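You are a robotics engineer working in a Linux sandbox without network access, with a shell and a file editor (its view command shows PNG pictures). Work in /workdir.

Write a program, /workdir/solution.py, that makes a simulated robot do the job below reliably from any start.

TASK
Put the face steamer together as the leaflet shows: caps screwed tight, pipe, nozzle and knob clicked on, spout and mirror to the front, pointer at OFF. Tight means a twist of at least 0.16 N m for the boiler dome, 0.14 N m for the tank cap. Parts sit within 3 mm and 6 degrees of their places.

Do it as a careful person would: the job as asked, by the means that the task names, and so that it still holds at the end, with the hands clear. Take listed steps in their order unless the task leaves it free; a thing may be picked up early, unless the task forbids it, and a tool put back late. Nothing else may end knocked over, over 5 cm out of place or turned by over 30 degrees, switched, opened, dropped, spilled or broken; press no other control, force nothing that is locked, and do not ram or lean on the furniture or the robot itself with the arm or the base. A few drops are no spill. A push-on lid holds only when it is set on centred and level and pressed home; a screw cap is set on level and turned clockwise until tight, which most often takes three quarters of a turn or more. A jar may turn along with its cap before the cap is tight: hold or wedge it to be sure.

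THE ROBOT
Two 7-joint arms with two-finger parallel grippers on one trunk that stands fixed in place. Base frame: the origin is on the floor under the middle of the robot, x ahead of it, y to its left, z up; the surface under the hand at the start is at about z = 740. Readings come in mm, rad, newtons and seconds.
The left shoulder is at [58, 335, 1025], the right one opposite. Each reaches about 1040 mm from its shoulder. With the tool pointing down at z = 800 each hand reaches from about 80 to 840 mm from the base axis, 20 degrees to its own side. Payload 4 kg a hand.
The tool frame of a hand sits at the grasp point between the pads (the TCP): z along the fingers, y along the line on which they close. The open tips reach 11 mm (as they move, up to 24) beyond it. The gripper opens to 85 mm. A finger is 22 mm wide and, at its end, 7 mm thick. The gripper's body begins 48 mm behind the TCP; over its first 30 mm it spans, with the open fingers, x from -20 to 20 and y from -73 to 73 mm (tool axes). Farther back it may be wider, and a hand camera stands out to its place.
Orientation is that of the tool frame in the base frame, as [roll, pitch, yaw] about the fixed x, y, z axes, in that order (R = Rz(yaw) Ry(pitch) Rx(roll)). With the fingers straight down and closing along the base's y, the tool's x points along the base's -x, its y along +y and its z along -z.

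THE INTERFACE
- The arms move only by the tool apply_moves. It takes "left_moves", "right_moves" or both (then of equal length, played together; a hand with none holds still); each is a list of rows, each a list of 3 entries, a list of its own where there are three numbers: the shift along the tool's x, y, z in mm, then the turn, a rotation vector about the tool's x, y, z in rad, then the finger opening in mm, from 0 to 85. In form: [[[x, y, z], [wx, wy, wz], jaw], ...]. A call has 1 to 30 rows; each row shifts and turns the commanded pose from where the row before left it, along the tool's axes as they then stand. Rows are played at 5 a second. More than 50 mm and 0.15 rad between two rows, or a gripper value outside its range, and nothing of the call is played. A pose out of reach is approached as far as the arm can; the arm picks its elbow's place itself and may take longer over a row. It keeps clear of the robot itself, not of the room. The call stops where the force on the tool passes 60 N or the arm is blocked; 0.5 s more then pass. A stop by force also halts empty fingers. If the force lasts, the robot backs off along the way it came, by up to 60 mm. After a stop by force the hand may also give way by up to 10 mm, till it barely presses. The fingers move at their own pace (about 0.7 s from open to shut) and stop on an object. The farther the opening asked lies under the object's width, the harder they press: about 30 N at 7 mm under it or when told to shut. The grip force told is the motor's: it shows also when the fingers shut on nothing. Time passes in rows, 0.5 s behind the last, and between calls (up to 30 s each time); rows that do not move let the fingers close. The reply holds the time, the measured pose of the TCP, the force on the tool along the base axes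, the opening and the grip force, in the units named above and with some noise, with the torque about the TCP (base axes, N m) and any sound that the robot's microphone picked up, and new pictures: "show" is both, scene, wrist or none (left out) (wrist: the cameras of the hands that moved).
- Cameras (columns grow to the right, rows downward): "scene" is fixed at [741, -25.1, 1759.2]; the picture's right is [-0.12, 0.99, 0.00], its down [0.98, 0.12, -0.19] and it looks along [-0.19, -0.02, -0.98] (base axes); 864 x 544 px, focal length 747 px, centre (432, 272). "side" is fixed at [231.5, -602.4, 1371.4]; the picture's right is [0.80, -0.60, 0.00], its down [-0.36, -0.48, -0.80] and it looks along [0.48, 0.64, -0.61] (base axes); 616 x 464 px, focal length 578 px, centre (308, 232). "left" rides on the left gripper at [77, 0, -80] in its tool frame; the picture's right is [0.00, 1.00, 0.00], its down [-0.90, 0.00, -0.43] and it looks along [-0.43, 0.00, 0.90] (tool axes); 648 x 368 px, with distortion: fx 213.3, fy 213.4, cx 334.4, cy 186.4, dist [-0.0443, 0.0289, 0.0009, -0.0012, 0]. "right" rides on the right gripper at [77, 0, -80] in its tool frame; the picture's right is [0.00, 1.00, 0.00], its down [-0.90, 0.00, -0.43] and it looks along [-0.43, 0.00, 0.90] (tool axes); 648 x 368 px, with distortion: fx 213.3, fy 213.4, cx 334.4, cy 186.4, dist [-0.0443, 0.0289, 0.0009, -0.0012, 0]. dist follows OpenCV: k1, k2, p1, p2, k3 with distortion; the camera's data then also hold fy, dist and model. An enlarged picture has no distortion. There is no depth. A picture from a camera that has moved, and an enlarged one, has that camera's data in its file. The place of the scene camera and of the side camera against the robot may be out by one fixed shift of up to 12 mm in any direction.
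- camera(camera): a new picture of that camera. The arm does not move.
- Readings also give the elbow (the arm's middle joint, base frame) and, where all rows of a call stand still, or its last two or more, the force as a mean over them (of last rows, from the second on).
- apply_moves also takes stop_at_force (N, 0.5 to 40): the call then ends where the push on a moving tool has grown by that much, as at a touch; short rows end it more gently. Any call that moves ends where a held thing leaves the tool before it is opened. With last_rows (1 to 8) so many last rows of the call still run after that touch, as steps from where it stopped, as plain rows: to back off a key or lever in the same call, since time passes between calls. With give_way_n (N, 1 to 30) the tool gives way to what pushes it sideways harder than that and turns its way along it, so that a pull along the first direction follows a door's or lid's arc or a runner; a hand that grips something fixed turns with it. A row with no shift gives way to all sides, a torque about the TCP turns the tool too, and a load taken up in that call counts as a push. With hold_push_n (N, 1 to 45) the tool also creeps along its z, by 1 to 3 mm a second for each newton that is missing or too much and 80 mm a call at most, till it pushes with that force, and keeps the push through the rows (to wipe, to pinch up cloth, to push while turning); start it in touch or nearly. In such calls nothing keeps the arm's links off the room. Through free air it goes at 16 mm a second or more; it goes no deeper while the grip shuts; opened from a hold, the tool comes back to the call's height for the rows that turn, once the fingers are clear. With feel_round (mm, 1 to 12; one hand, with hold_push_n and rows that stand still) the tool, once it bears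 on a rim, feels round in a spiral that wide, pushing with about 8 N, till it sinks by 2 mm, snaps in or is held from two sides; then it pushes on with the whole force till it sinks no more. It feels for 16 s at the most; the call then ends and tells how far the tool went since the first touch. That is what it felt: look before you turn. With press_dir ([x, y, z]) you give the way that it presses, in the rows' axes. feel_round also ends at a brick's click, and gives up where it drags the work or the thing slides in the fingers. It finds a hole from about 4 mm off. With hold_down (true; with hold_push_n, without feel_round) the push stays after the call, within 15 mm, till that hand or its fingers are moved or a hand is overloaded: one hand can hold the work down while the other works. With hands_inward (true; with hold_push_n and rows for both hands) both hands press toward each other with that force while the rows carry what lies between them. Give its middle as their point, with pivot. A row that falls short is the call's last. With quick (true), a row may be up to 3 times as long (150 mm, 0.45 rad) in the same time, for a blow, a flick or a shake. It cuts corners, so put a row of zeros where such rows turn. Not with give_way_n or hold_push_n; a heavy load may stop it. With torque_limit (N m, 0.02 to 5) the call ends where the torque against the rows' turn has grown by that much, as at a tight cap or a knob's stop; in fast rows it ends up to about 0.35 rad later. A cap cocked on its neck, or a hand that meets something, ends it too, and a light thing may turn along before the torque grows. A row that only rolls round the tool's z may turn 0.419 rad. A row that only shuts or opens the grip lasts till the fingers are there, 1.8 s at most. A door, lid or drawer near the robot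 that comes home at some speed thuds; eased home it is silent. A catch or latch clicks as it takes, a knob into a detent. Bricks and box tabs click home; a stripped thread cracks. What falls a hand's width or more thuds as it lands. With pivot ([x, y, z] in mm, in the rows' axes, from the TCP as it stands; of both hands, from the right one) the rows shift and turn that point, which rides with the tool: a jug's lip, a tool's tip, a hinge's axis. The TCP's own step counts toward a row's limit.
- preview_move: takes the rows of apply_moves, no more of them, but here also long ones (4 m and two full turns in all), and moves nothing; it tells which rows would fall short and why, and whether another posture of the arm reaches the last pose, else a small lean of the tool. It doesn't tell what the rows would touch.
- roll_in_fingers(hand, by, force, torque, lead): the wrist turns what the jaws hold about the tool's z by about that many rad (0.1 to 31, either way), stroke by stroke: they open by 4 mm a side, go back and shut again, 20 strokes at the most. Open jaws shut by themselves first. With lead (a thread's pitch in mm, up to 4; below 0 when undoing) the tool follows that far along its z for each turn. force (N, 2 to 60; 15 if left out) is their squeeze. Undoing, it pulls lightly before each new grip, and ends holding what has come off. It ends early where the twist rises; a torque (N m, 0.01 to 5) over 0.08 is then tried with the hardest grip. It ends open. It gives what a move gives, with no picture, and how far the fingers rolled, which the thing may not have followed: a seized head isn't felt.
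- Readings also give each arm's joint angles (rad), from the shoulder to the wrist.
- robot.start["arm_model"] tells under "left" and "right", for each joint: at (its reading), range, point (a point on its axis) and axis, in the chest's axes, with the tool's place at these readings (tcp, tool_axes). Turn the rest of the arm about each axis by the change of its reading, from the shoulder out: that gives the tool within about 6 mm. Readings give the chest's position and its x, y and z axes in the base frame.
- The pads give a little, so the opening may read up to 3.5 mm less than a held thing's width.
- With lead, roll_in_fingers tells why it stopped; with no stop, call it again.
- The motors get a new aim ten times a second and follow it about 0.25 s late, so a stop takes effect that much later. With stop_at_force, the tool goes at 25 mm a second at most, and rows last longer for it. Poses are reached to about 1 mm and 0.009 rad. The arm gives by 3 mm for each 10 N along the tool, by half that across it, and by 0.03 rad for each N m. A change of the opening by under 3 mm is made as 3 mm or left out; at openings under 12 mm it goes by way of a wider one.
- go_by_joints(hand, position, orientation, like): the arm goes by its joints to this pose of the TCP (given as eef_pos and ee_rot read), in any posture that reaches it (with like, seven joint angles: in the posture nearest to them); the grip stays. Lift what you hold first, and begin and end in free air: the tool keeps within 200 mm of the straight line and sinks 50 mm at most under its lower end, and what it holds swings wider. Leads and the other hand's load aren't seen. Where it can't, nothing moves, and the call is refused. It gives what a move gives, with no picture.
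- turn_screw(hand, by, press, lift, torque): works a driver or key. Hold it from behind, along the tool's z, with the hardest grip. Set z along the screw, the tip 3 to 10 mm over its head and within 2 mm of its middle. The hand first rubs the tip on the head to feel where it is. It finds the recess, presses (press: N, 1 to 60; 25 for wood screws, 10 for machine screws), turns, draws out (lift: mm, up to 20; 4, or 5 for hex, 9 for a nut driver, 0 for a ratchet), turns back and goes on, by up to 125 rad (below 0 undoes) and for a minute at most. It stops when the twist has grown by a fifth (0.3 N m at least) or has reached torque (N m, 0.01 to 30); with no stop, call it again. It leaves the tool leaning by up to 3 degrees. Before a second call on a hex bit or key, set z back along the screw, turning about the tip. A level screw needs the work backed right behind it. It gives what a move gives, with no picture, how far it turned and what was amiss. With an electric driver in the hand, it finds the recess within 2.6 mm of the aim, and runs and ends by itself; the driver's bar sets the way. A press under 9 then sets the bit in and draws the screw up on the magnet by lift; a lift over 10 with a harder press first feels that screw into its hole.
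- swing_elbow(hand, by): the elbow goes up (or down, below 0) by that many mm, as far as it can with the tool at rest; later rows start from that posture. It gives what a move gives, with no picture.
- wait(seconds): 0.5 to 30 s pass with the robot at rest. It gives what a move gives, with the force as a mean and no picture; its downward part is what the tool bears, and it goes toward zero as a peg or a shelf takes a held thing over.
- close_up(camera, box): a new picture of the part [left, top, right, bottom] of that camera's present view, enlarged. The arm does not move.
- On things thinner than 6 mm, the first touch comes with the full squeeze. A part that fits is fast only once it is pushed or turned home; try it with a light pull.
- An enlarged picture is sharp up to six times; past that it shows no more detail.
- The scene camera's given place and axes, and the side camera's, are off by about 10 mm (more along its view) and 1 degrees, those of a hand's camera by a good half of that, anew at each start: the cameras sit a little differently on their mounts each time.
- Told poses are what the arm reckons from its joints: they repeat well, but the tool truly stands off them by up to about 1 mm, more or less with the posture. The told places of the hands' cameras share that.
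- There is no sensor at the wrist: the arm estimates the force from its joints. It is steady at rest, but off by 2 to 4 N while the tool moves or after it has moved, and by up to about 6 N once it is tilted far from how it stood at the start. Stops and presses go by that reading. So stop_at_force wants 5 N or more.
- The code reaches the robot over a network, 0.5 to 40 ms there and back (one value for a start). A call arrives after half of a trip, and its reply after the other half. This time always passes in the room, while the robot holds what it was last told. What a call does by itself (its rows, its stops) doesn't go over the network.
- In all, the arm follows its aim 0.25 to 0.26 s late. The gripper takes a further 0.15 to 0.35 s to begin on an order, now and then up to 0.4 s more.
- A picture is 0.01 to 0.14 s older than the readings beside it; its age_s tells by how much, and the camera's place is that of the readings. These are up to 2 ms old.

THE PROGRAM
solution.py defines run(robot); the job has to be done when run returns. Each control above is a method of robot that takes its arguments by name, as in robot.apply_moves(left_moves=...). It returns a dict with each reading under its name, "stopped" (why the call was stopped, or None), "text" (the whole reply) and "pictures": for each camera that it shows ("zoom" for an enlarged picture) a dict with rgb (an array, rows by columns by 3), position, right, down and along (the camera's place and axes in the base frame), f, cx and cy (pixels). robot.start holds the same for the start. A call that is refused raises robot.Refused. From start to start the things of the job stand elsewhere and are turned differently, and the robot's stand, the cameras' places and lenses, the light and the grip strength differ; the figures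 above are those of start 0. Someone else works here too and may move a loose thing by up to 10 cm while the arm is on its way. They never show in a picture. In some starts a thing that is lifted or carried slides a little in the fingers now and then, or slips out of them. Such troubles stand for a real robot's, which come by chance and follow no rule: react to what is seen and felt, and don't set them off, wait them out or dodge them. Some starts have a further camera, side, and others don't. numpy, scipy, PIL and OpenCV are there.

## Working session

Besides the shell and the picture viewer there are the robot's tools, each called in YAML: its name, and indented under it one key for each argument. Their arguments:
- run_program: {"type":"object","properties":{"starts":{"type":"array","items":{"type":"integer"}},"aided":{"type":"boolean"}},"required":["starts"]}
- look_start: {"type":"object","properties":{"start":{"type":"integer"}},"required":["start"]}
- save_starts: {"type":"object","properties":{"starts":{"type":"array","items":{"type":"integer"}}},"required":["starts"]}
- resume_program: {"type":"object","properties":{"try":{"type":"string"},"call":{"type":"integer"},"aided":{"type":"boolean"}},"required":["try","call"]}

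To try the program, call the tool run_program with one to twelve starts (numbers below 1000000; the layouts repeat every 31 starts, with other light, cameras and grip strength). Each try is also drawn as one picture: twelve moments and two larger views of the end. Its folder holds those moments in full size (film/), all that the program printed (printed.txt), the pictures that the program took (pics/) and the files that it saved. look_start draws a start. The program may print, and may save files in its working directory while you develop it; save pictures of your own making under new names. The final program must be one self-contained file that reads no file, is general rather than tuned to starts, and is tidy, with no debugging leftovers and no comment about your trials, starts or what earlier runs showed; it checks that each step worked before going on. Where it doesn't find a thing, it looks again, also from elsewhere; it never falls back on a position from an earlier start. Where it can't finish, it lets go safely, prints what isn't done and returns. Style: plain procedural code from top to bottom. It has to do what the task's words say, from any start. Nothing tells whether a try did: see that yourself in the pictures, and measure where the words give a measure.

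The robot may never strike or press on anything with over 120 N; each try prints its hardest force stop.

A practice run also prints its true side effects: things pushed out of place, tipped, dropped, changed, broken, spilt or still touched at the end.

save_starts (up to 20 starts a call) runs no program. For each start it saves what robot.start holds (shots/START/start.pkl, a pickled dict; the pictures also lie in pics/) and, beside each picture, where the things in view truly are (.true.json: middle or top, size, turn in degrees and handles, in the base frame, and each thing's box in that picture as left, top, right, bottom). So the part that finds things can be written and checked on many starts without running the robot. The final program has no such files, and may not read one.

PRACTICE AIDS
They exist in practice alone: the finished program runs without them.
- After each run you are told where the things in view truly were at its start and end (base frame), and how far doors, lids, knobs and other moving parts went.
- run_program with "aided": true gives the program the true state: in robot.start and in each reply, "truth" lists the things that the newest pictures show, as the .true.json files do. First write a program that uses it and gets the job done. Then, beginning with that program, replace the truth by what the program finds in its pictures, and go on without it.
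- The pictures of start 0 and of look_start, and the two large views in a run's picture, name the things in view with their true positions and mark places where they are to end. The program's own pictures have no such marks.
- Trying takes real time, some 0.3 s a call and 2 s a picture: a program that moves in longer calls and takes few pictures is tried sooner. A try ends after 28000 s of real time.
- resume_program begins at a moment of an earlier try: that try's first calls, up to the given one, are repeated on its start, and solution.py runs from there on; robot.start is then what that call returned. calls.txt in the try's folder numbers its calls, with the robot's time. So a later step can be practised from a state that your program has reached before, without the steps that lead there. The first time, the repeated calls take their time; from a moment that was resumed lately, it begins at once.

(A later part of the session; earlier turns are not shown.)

```bash
cd /workdir; cat src/e_arms.py src/f_looking.py
```

```text
# --------------------------------------------------------------------------------- the arms

DOWN = np.diag([-1.0, 1, -1, 1])
job = Record()


def call(control, **arguments):
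    reply = getattr(job.robot, control)(**arguments)
    job.readings.update(reply)
    for line in reply['text'].splitlines():
        if line.startswith('heard'):
            job.snapped = (job.snapped or 'snap' in line or 'click' in line) and 'pop' not in line
    debug_reply(control, reply)  #D
    return reply


def tool_pose(arm):
    return shift(*job.readings[arm.name + '_eef_pos']) @ turn('xyz', np.degrees(job.readings[arm.name + '_ee_rot']))


def grip_width(arm):
    return job.readings[arm.name + '_grip_width']


def make_arm(name, side):
    start = job.robot.start
    model, picture = start['arm_model'][name], start['pictures'][name]
    shoulder, elbow, wrist = np.array(model['point'])[[1, 3, 5]]
    arm = Record(name=name, side=side, opening=85, held=None, grasp=None, width=0, parked=False, failed=[],
                 mount=np.eye(4), white=None, shoulder=start['chest position'] + shoulder @ start['chest axes'],
                 upper=norm(elbow - shoulder), fore=norm(wrist - elbow), hand=norm(model['tcp'] - wrist))
    arm.aim, arm.lens = tool_pose(arm), make_view(picture)
    arm.eye = inverse(tool_pose(arm)) @ arm.lens.told
    return arm


def to_wrist(arm, tools):
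    return tools[..., :3, 3] - arm.hand * tools[..., :3, 2] - arm.shoulder


def spare_reach(arm, tools):
    """By how much the arm could stretch farther than these poses ask."""
    return arm.upper + arm.fore - norm(to_wrist(arm, tools), axis=-1)


def forearm(arm, tools):
    """The direction of the forearm, with the elbow up."""
    line = to_wrist(arm, tools)
    far, line = norm(line, axis=-1, keepdims=True), unit(line)
    cosine = np.clip((far ** 2 + arm.fore ** 2 - arm.upper ** 2) / (2 * far * arm.fore), -1, 1)
    return cosine * line - np.sqrt(1 - cosine ** 2) * unit([0, 0, 1] - line * line[..., 2:])


def wrist_bend(arm, tools):
    return np.degrees(np.arccos(np.clip((forearm(arm, tools) * tools[..., :3, 2]).sum(axis=-1), -1, 1)))


def winding(arm, tools):
    """How far the last joint is from the end of its range that it works near."""
    along, across = tools[..., :3, 2], tools[..., :3, 1]
    hinge = np.cross(forearm(arm, tools), along)
    angle = np.arctan2((np.cross(across, hinge) * along).sum(-1), (across * hinge).sum(-1))
    return (arm.side * np.degrees(angle) + 70) % 360 - 70


def tip_reach(opening):
    """How far the fingertips stand beyond the tool's origin."""
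    return np.sqrt(57.15 ** 2 - (opening / 2 - 4.9) ** 2) - 32


def hand_points(opening):
    """Points on the outside of the fingers, the gripper's body and the camera."""
    points = []
    for back in (0, 8, 16, 24, 32, 40, 50, 60, 70, 85):
        outer = min(opening / 2 + np.interp(back, [0, 8, 30, 85], [7, 12, 12, 57]), 60 + 0.15 * opening)
        half = np.interp(back, [0, 8, 35, 50], [9, 11, 11, 20])
        points += [(x, side * y, tip_reach(opening) - back) for x in (-half, 0, half) for side in (-1, 1)
                   for y in np.linspace(opening / 2 + 1, outer, 2 + (back > 35))]
    points += [(45 * np.cos(a), 45 * np.sin(a), z) for a in np.arange(0, 6.2, 0.35) for z in (-80, -120)]
    points += [(50 * np.cos(a), 50 * np.sin(a), z) for a in np.arange(0, 6.2, 0.52) for z in (-165, -215, -265, -315)]
    points += [(x, y, z) for x, z in ((58, -82), (72, -74), (86, -68), (100, -66), (110, -85)) for y in range(-27, 28, 9)]
    return np.array(points)


def finger_shape(opening):
    """A rough shape of the fingers, for telling what they hide from the camera."""
    end = tip_reach(opening)
    return joined(*[block('black', size, shift(0, side * (opening / 2 + y), z), spacing=30) for side in (-1, 1)
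                    for size, y, z in (((23, 8, 40), 4.3, end - 39.5), ((26, 20, 52), 12, end - 60),
                                       ((40, 45, 30), 25, -70))])


def between(arm, start, goal, pitch, degrees):
    """Evenly spaced poses from start to goal that do not wind the last joint past its end."""
    def split(tool):
        yaw = np.degrees(np.arctan2(-tool[0, 1], tool[1, 1]))
        return yaw, turn('z', -yaw) @ shift(*-tool[:3, 3]) @ tool

    (yaw, tilt), (last_yaw, last_tilt) = split(start), split(goal)
    unwound = arm.side * (winding(arm, goal) - winding(arm, start))
    swing, lean = unwound + wrap(last_yaw - yaw - unwound), step_of(last_tilt @ inverse(tilt))
    way = goal[:3, 3] - start[:3, 3]
    count = int(max(norm(way) / pitch, (abs(swing) + norm(lean)) / degrees)) + 1
    return np.array([shift(*start[:3, 3] + s * way) @ turn('z', yaw + s * swing) @ nudge(s * lean) @ tilt
                     for s in np.linspace(0, 1, count + 1)])


def play(arm, poses, in_touch=False, **options):
    """Take the tool through the poses, one to a row. Tells if it was stopped on the way.

    A tool in touch stands off its aim, so its rows start from that aim and not from the readings.
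    """
    steps = [step_of(inverse(a) @ b) for a, b in zip([arm.aim if in_touch else tool_pose(arm), *poses], poses)]
    rows = [[step[:3].tolist(), np.radians(step[3:]).tolist(), float(arm.opening)] for step in steps]
    for first in range(0, len(rows), 30):
        if call('apply_moves', **{arm.name + '_moves': rows[first:first + 30]}, **options)['stopped']:
            arm.aim = tool_pose(arm)
            return True
    arm.aim = poses[-1]
    return False


def move(arm, goal, pitch=20, still=2, in_touch=False, **options):
    """A straight move, followed by rows in which the arm comes to rest. Tells if it was stopped."""
    poses = between(arm, arm.aim if in_touch else tool_pose(arm), goal, pitch, 6)[1:]
    return play(arm, [*poses] + [goal] * still, in_touch, **options)


def set_opening(arm, opening):
    arm.opening = np.clip(opening, 0, 85)
    play(arm, [arm.aim], in_touch=True)


# ------------------------------------------------------------------------ keeping clear

MAP_CORNER, MAP_SIZE = np.array([100, -750]), np.array([900, 1500])


def fitted_poses():
    return {name: job.housing @ seat for name, seat in job.fitted.items()}


def things(without=None):
    """Shape and pose of all that is known to stand on the table."""
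    parts = [(SHAPES[name], pose) for name, pose in {**job.loose, **fitted_poses()}.items() if name != without]
    return [(HOUSING, job.housing)] + [(TRAY, tray) for tray in job.trays] + parts


def height_maps(without, margins):
    """The height of the things on the table, grown sideways by each of the margins."""
    faces = np.concatenate([place(pose, shape['faces'][shape['normals'] @ pose[2, :3] > 0.05])
                            for shape, pose in things(without)])
    heights, tops = np.full(MAP_SIZE, TABLE, np.float32), faces[:, :, 2].max(axis=1)
    corners = np.round(faces[:, :, 1::-1] - MAP_CORNER[::-1]).astype(np.int32)
    for k in np.argsort(tops):
        cv2.fillConvexPoly(heights, corners[k], float(tops[k]))
    return {margin: cv2.dilate(heights, cv2.getStructuringElement(cv2.MORPH_ELLIPSE, (2 * margin + 1,) * 2))
            for margin in margins}


def dips(heights, points):
    """How deep the points dip into a height map."""
    cells = np.clip(np.round(points[..., :2] - MAP_CORNER).astype(int), 0, MAP_SIZE - 1)
    return heights[cells[..., 0], cells[..., 1]] - points[..., 2]


def lift_needed(arm, tools):
    """By how much each of the tool poses must be raised for the hand and its load to keep well clear."""
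    body = hand_points(arm.opening)
    if arm.held:
        load = place(inverse(arm.grasp), SHAPES[arm.held]['points'][::7])
        body = np.vstack([body, load, load + [0, 0, 18]])
    return np.maximum(dips(height_maps(arm.held, [13])[13], place(tools, body)).max(axis=-1) + 12, 0)


def table_top(spots):
    return np.full(len(spots), float(TABLE))


def ground(spots):
    """The height of the table, of a tray's floor or of the housing's deck at each of the spots."""
    heights = table_top(spots)
    for pose, half, top in [(tray, (118, 143), TRAY_FLOOR) for tray in job.trays] + [(job.housing, (105, 75), DECK)]:
        heights[(abs((spots[:, :2] - pose[:2, 3]) @ pose[:2, :2]) < half).all(axis=1)] = TABLE + top
    return heights


def route(arm, goal):
    """Tool poses up from where it is, over all that is in the way, and down to the goal."""
    start, routes = tool_pose(arm), []
    for bow in (0, 30, -30, 70, 130, 200):
        path = between(arm, start, goal, 9, 2.5)
        inward = unit(arm.shoulder[:2] - path[:, :2, 3])
        path[:, :2, 3] += inward * bow * np.sin(np.linspace(0, np.pi, len(path)))[:, None]
        needed = path[:, 2, 3] + lift_needed(arm, path)
        needed = np.minimum(np.maximum.accumulate(needed), np.maximum.accumulate(needed[::-1])[::-1])
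        run = np.r_[0, np.cumsum(norm(np.diff(path[:, :2, 3], axis=0), axis=1))]
        path[:, 2, 3] = (needed - 0.8 * abs(run[:, None] - run)).max(axis=1)
        short = max(0, 4 - spare_reach(arm, path).min())
        routes.append((50 * short + abs(bow) + path[:, 2, 3].max() / 2, path))
        if not short:
            break
    path = min(routes, key=lambda entry: entry[0])[1]
    corners = [start, path[0], *path[:-1:3], path[-1], path[-1], goal]
    return [pose for a, b in zip(corners, corners[1:]) for pose in between(arm, a, b, 42, 8)[1:]] + [goal] * 2


def travel(arm, goal):
    """Go to the goal by a free route, with the other arm out of the way. Tells if it arrived."""
    for other in job.arms:
        if other is not arm:
            park(other)
    arm.parked = False
    stopped = play(arm, route(arm, goal))
    miss = step_of(inverse(goal) @ tool_pose(arm))
    debug_miss(arm, miss)  #D
    return not stopped and norm(miss[:3]) < 5 and norm(miss[3:]) < 2.5


def over(tool, opening, height, way=np.array([0, 0, 1])):
    """The tool raised that way, if need be, until its lowest point is at that height."""
    return shift(*way / way[2] * max(0, height - place(tool, hand_points(opening))[:, 2].min())) @ tool


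def parking_pose(arm):
    return shift(350, arm.side * 380, TABLE + 260) @ turn('z', arm.side * 50) @ DOWN


def park(arm):
    for _ in range(3):
        if not arm.parked:
            arm.opening = arm.opening if arm.held else 85
            arm.parked = not play(arm, route(arm, parking_pose(arm)))


def unwind(arm):
    """Bring the arm to its parking pose in the posture that the planning counts on."""
    pose = parking_pose(arm)
    for lift in (0, 60):
        try:
            call('go_by_joints', hand=arm.name, position=(pose[:3, 3] + [0, 0, lift]).tolist(),
                 orientation=Rotation.from_matrix(pose[:3, :3]).as_euler('xyz').tolist(),
                 like=[-0.3, 0.1, -0.3, 1.9, 0.1, 1.1, 2.3])
            break
        except job.robot.Refused:
            continue
    set_opening(arm, 85)
    arm.parked = True



# ---------------------------------------------------------------------------------- looking

class Unfinished(Exception):
    """The job cannot be carried on."""


def around(pose, radius, height=0):
    """The corners of an upright box round a pose."""
    return pose[:3, 3] + np.array([(x, y, z) for x in (-radius, radius) for y in (-radius, radius) for z in (0, height)])


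def round_part(name, pose, margin):
    """Points that take in a part and a margin round it."""
    return place(pose, SHAPES[name]['points'][::5])[:, None] + around(np.eye(4), margin)


def upright(pose):
    return shift(*pose[:3, 3]) @ turn('z', yaw_of(pose))


def on_table(pose):
    return shift(z=TABLE - pose[2, 3]) @ upright(pose)


def nearest_arm(pose):
    return min(job.arms, key=lambda arm: gap(pose, shift(*arm.shoulder)))


def look(arm, points):
    """An enlarged picture from the hand's camera that takes in the points."""
    tool, lens = tool_pose(arm), arm.lens
    lens.pose = tool @ arm.eye @ arm.mount
    pixels = np.clip(project(lens, np.eye(4), points.reshape(-1, 3)), 0, lens.size)
    half = np.maximum(np.ptp(pixels, axis=0) / 2 + 6, 40)
    half = np.minimum(np.maximum(half, half[::-1] * [1, 0.55]), lens.size / 2)
    middle = np.clip((pixels.min(axis=0) + pixels.max(axis=0)) / 2, half, lens.size - half)
    box = np.r_[middle - half, middle + half].astype(int).tolist()
    picture = call('close_up', camera=arm.name, box=box)['pictures']['zoom']
    view = make_view(picture, arm.mount, arm.white)
    view.blockers = [(finger_shape(grip_width(arm)), tool)]
    debug_view(arm, view, picture)  #D
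    return view


def look_at_scene(white=None):
    """A picture of the whole table, with the arms out of the way."""
    for arm in job.arms:
        park(arm)
    return make_view(call('camera', camera='scene')['pictures']['scene'], white=white)


def aim_camera(arm, target, distance, swing, lean=0):
    """Aim the hand's camera down at the target from that distance, or from as near as the arm gets."""
    outward = unit(np.r_[target[:2, 3] - arm.shoulder[:2], 0])
    yaw = np.degrees(np.arctan2(outward[1], outward[0])) + arm.side * swing
    tool = turn('z', yaw) @ turn('y', -lean) @ DOWN
    tool = shift(*target[:3, 3] - place(tool @ arm.eye, np.array([[0, 0.12, 1]]) * distance)[0]) @ tool
    tool = over(tool, 85, TABLE + 170)
    while spare_reach(arm, tool) < 25 and gap(tool, shift(*arm.shoulder)) > 300:
        tool = shift(*-5 * outward) @ tool
    if not arm.held and arm.opening < 85:
        set_opening(arm, 85)
    travel(arm, shift(z=lift_needed(arm, tool)) @ tool)


# ------------------------------------------------------------------------ finding the housing

def find_housing_and_trays():
    """A first, rough idea of where they stand. Returns the housing's pose as the scene camera has it."""
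    middle = np.array([600, 0])
    for _ in range(3):
        job.scene = look_at_scene()
        score, housing = search(job.scene, HOUSING, turns(range(0, 360, 20)), middle, 500, table_top, (8, 0.8, 7), 6)[0]
        found = [housing]
        for tray_score, tray in search(job.scene, TRAY, turns(range(0, 180, 15)), middle, 600, table_top, (8, 0.8, 7), 8):
            if tray_score > 0.08 and all(gap(tray, other) > 200 for other in found):
                found.append(tray)
        debug('scene', score, len(found))  #D
        if score > 0.25 and len(found) >= 3:
            job.housing, *job.trays = [on_table(pose) for pose in found[:3]]
            return housing
        for arm in job.arms:
            move(arm, shift(-40, 40 * arm.side) @ tool_pose(arm))
    raise Unfinished('the housing and its two trays were not found')


def steamer_shape():
    """The housing together with the fitted parts that show well and sit exactly."""
    return joined(HOUSING, *[moved(SHAPES[name], seat) for name, seat in job.fitted.items()
                             if name not in ('ring', 'cucumber', 'mirror')])


def search_housing(view, slack, least):
    """The housing's pose if the view shows it with the least score near where it was seen last, else None."""
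< truncated lines 347-374 >
...eturn abs(residuals(x)).max() < 5


def calibrate(arm):
    """Work out how the camera really sits on the hand, and its colour cast, from four views of the housing."""
    stations = [(300, 15, 0), (240, 15, 20), (230, 95, 0), (230, 165, 0), (260, 60, 12), (260, 140, 0)]
    views, housings = [], []
    for distance, swing, lean in stations * 3:
        aim_camera(arm, job.housing @ shift(z=DECK), distance, swing, lean)
        for radius in (125, 260):
            view = look(arm, around(job.housing @ shift(z=DECK), radius, 40))
            housing = search_housing(view, 7, 0.22)
            if housing is not None:
                views.append(view)
                housings.append(housing)
                job.housing = on_table(housing)
                break
        if len(views) == 4:
            if solve_mount(arm, views, housings):
                arm.white = np.median([view.white / view.white[1] for view in views], axis=0)
                return
            views, housings, arm.mount, job.housing = [], [], np.eye(4), on_table(housing)
    raise Unfinished(f'the {arm.name} camera does not find the housing')


def refit_housing(view, others):
    """Correct the housing's pose by a close view of it. Tells if it still stands there."""
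    shape, deck = steamer_shape(), job.housing @ shift(z=DECK)
    pose, quality = fit([view], shape, job.housing, [0.8, 0.8, 0.5, 0.05, 0.05, 0.2], deck, others, tries=2)
    if quality < 0.4:
        pushed, pushed_quality = fit([view], shape, job.housing, [5, 5, 0.3, 0.05, 0.05, 2], deck, others, tries=8)
        debug('  housing pushed? %.2f %.2f' % (quality, pushed_quality), step_of(inverse(job.housing) @ pushed))  #D
        if pushed_quality > quality + 0.08:
            pose, quality = pushed, pushed_quality
    debug_fit(view, 'housing', shape, pose, others, quality)  #D
    debug('  housing %.2f' % quality, step_of(inverse(job.housing) @ pose))  #D
    if quality > 0.25:
        job.housing = upright(pose)
    return quality > 0.25


def find_housing(arm):
    """Look for the housing from higher up, when it is not where it stood."""
    for swing in (15, 80, 140):
        aim_camera(arm, job.housing @ shift(z=DECK), 380, swing)
        housing = search_housing(look(arm, around(job.housing, 230, 100)), 0.5, 0.07)
        if housing is not None:
            before, job.housing = job.housing, upright(housing)
            if refit_housing(look(arm, around(job.housing, 110, 100)), ()):
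                return True
            job.housing = before
    return False


# -------------------------------------------------------------------- finding standing parts

def share_in_sight(view, shape, pose, others):
    """How much of a thing's outline is neither hidden nor out of the picture."""
    whole = outline(unobstructed(view), shape, pose, most=300)
    return outline(view, shape, pose, others, 300).weights.sum() / max(whole.weights.sum(), 1)


def refit(view, name, pose, spread=(2, 2, 0.5, 0.1, 0.1, 4)):
    """Fit a resting part near a pose. Returns its pose and how well it looks like the part."""
    shape, others, fallen = SHAPES[name], things(name), tilt_of(pose) > 6
    spread = np.array(spread) * [1, 1, 1, 1, 1, PARTS[name].symmetry > 0 or fallen]
    if name == 'mirror' or fallen:
        spread[3:5] = np.maximum(spread[3:5], 1)
    pivot = middle_of(shape, pose) if fallen else pose[:3, 3]
    pose, quality = fit([view], shape, pose, spread, shift(*pivot), others, tries=3)
    if name == 'knob' and not fallen:
        pose, quality = fit([view], shape, read_pointer(view, pose), spread / 2, others=others, tries=0)
    debug_fit(view, name, shape, pose, others, quality)  #D
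    return pose, quality * colour_scores(view, shape, pose, pose, others) * (1.25 if fallen else 1)


def confirm(arm, view, name, pose):
    """Refit a part, in an enlarged picture if the view leaves a doubt."""
    found, score = refit(view, name, pose)
    if score < 1.2 * PARTS[name].likeness:
        debug('  doubt', name, score)  #D
        found, score = refit(look(arm, round_part(name, pose, 25)), name, pose)
    return found, score


def trace(name, pose):
    """Remember where a part has been, as a place to look for it."""
    spot = middle_of(SHAPES[name], pose)
    job.traces[name] = [spot] + [earlier for earlier in job.traces.get(name, []) if norm((earlier - spot)[:2]) > 15][:2]


def note(name, pose):
    job.loose[name] = pose
    trace(name, pose)


def check_parts(arm, view, middle, reach):
    """Correct the poses of the loose parts that should show in the view, and note those that are gone.

    A part that has been missed twice during one step is taken to be hard to see from here.
    """
    for name, pose in list(job.loose.items()):
        if norm(pose[:2, 3] - middle) < reach and share_in_sight(view, SHAPES[name], pose, things(name)) > 0.7:
            pose, score = confirm(arm, view, name, pose)
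            if score > PARTS[name].likeness:
                note(name, pose)
            elif job.alarms.count(name) < 2:
                debug('missing', name, score, truth_error(name, pose))  #D
                job.alarms.append(name)
                job.missing.append(name)
                del job.loose[name]


def has_room(name, pose):
    """Whether the part can be at pose beside the other parts."""
    def radius(name):
        return np.ptp(SHAPES[name]['points'], axis=0).min() / 2

    def apart(other, at):
        offset = middle_of(SHAPES[name], pose) - middle_of(SHAPES[other], at)
        return norm(offset[:2] if max(tilt_of(pose), tilt_of(at)) < 6 and other in job.loose else offset)

    return all(apart(other, at) > 0.8 * (radius(name) + radius(other))
               for other, at in {**job.loose, **fitted_poses()}.items() if other != name)


def spot_parts(arm, view, names, middle, reach):
    """Look for those of the parts that have not been seen yet, standing as they were laid out."""
    found = []
    for name in names:
        if name not in job.traces:
            part, shape = PARTS[name], SHAPES[name]
            rests = shift(z=part.stands) @ turns([0] if part.round else range(0, part.symmetry, 20))
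            for score, pose in search(view, shape, rests, middle, reach, ground, (0.5, 0.05, 0 if part.round else 7)):
                if score > 0.05 and name == 'knob':
                    pose, score = refit(view, name, pose)
                if score > 0.6 * part.likeness and share_in_sight(view, shape, pose, ()) > 0.5:
                    found.append((score, name, pose))
    for _, name, pose in sorted(found, key=lambda entry: -entry[0]):
        if name not in job.loose and has_room(name, pose):
            pose, score = confirm(arm, view, name, pose)
            debug('found' if score > PARTS[name].likeness else 'not', name, _, score, pose[:3, 3], yaw_of(pose), truth_error(name, pose))  #D
            if score > PARTS[name].likeness:
                note(name, pose)


def survey(number, swing=10, lean=3):
    """Look down on a tray and note where it and the parts round it stand."""
    tray = job.trays[number]
    arm, middle = nearest_arm(tray), tray[:2, 3]
    aim_camera(arm, tray, 370, swing, lean)
    view = look(arm, around(tray, 185, 40))
    found = search(view, TRAY, turns(yaw_of(tray) + np.array([-3, 3])), middle, 110, table_top, (0.5, 0.05, 7), 2)
    if found and found[0][0] > 0.1:
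        job.trays[number] = found[0][1]
    spot_parts(arm, view, PARTS, middle, 175)
    if 'mirror' not in job.traces:
        spot_parts(arm, look(arm, around(tray, 185, 160)), ['mirror'], middle, 175)


# ------------------------------------------------------------------------- finding lost parts

def attitudes(name, tilts, headings=18):
    """Poses in which the part, at these tilts, just touches level ground with its middle over the origin."""
    part, shape, rests = PARTS[name], SHAPES[name], []
    for tilt in tilts:
        count = max(1, round(headings * np.sin(np.radians(tilt))))
        rolls = [0] if part.round else range(0, part.symmetry, 20 if count == 1 else 45 if tilt < 50 else 90)
        for heading, roll in product(np.arange(count) * 360 / count, rolls):
            pose = turn('z', heading) @ turn('x', tilt) @ turn('z', roll) @ shift(*-middle_of(shape))
            rests.append(shift(z=-place(pose, shape['points'])[:, 2].min()) @ pose)
    return rests


def pin_down(views, name, middle, reach):
    """The pose, in any attitude round middle, in which the part looks most like the views, and its score."""
    part, shape, others = PARTS[name], SHAPES[name], things(name)

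    def settle(pose):
        for spread in ([2.5, 2.5, 4, 4, 4, 4], [1, 1, 1.5, 2, 2, 2]):
            if name == 'knob':
                pose = read_pointer(max(views, key=lambda view: (inverse(pose) @ view.pose)[2, 3]), pose)
            pose, _ = fit(views, shape, pose, spread, shift(*middle_of(shape, pose)), others, tries=3)
        if name == 'mirror':
            # Its round disc fits at any angle of the stem.
            pose, _ = fit(views, shape, pose, [0.5, 0.5, 0.5, 0.5, 0.5, 15], pose @ DISC, others, tries=3)
        scores, weights = [], []
        for view in views:
            near, quality = fit([view], shape, pose, [0.6] * 6, shift(*middle_of(shape, pose)), others, tries=0)
            scores.append(quality * colour_scores(view, shape, near, near, others))
            weights.append(outline(view, shape, near, others, 300).weights.sum() + 1)
        return np.average(scores, weights=weights) * has_room(name, pose) * (0.7 if tilt_of(pose) > 120 else 1), pose

    def flipped(pose, axis):
        return pose @ shift(*middle_of(shape)) @ turn(axis, 180) @ shift(*-middle_of(shape))

    rests = attitudes(name, (0, 20, 40, 60, 75, 90, 110, 130, 155, 180))
    guesses = [entry for view in views for entry in search(view, shape, rests, middle, reach, ground, (4, 6, 6), 4)]
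    found = [settle(pose) for score, pose in guesses if score > 0.03]
    if found:
        best = max(found, key=lambda entry: entry[0])[1]
        found += [settle(flipped(best, axis)) for axis in ('x' if part.round else 'xyz')]
    debug('  pin down', name, ' '.join('%.2f/%.0f' % (s, tilt_of(p)) for s, p in found))  #D
    score, pose = max(found, key=lambda entry: entry[0], default=(0, np.eye(4)))
    return flipped(pose, 'x') if part.reversible and tilt_of(pose) > 90 else pose, score


def inspect(name, spot, swings):
    """Look closely at a spot from three sides. Returns the part's likeliest pose there, and its score."""
    spot = shift(*spot[:2], ground(spot[None])[0])
    arm, length, views = nearest_arm(spot), length_of(SHAPES[name]), []
    reach = max(30, 0.45 * length)
    for swing in swings:
        aim_camera(arm, shift(z=20) @ spot, max(210, 2 * length), swing)
        views.append(look(arm, around(spot, reach + max(25, 0.4 * length), length)))
        views[-1].log['about'] = name, spot  #D
    pose, score = pin_down(views, name, spot[:2, 3], reach)
    debug('inspect', name, spot[:3, 3], 'score', score, pose[:3, 3], truth_error(name, pose))  #D
    for view in views: debug_fit(view, name, SHAPES[name], pose, things(name), score)  #D
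    return pose, score


def uncovered(poses, border):
    """A mask of the scene picture that is zero on and round the parts at these poses."""
    mask = np.ones(job.scene.size[::-1], np.float32)
    for name, pose in poses.items():
        hull = cv2.convexHull(np.round(project(job.scene, pose, SHAPES[name]['points'])).astype(np.int32))
        cv2.fillConvexPoly(mask, hull, 0)
        cv2.polylines(mask, [hull], True, 0, border)
    return mask


def paint_out_parts():
    """Turn the first scene picture into one of the bare table and trays."""
    bare, hues = uncovered(job.loose, 13), job.scene.hues
    filling = cv2.GaussianBlur(hues * bare[..., None], (0, 0), 12) / (cv2.GaussianBlur(bare, (0, 0), 12)[..., None] + 1e-9)
    job.scene.hues = np.where(bare[..., None], hues, filling)


def strange_spots(name):
    """Spots where something unaccounted for shows the part's main colours, likeliest first."""
    now = look_at_scene(job.scene.white)

    def match(colour):
        return np.exp(-0.5 * (((now.hues - COLOURS[colour][:3]) / COLOURS[colour][3:]) ** 2).sum(axis=-1))

    colours, counts = np.unique(SHAPES[name]['spot_colours'], return_counts=True)
    alike = np.max([match(colour) for colour in colours[(counts > 0.15 * counts.sum()) & (colours != 'shiny')]], axis=0)
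    change = np.clip(norm((now.hues - job.scene.hues) * [1, 1, 0.5], axis=2) / 0.2 - 0.7, 0.05, 1)
    heat = change * (0.1 + alike / (alike + 2 * match('blue') + 0.1)) * uncovered({**job.loose, **fitted_poses()}, 5)
    spots = np.mgrid[200:960:4, -700:700:4].reshape(2, -1).T
    spots = np.c_[spots, ground(spots) + 20]
    pixels = project(job.scene, np.eye(4), spots).reshape(190, -1, 2)
    scores, found = sample(cv2.GaussianBlur(heat.astype(np.float32), (0, 0), 7), pixels).ravel(), []
    distance = np.min([norm((spots - spot)[:, :2], axis=1) for spot in job.traces.get(name, [job.housing[:3, 3]])], axis=0)
    scores = scores / (1 + (distance / 170) ** 2)
    while len(found) < 5:
        debug('  spot', spots[scores.argmax()], scores.max())  #D
        found.append(spots[scores.argmax()])
        scores[norm(spots - found[-1], axis=1) < 45] = -1
    debug_heat(name, heat)  #D
    return found


def likely_spots(name, first, thorough):
    """Yield the spots at which to look for a part."""
    yield from first
    traces, strange = job.traces.get(name, []), strange_spots(name)
    yield from strange[:2] + traces + strange[2:]
    if thorough and traces:
        yield from traces[0] + 58 * turns(range(0, 360, 60))[:, :3, 0]


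def hunt(name, first=(), thorough=False):
    """Find a part that has been moved or has fallen, and note its pose. Tells if it was found."""
    likeness, visited, pose, score = PARTS[name].likeness, [], None, 0
    for spot in likely_spots(name, first, thorough):
        if all(norm((spot - earlier)[:2]) > 15 for earlier in visited):
            visited.append(spot)
            sighting = inspect(name, spot, (40, 130, 200) if thorough else (10, 90, 170))
            pose, score = max((pose, score), sighting, key=lambda entry: entry[1])
        if score > (1.6 if len(visited) < 3 else 1.25) * likeness:
            break
    if score > (0.6 if thorough else 0.8) * likeness:
        note(name, pose)
    return name in job.loose


def find_parts(wanted):
    """Make sure of the wanted part's place, and look for any other that has gone from its own."""
    for (swing, lean), number in product(((70, 0), (30, 20)), range(len(job.trays))):
        if wanted not in job.traces:
            survey(number, swing, lean)
    while job.missing:
        hunt(job.missing.pop())
    if not (wanted in job.loose or hunt(wanted) or hunt(wanted, thorough=True)):
        raise Unfinished(f'the {wanted} was not found')
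```

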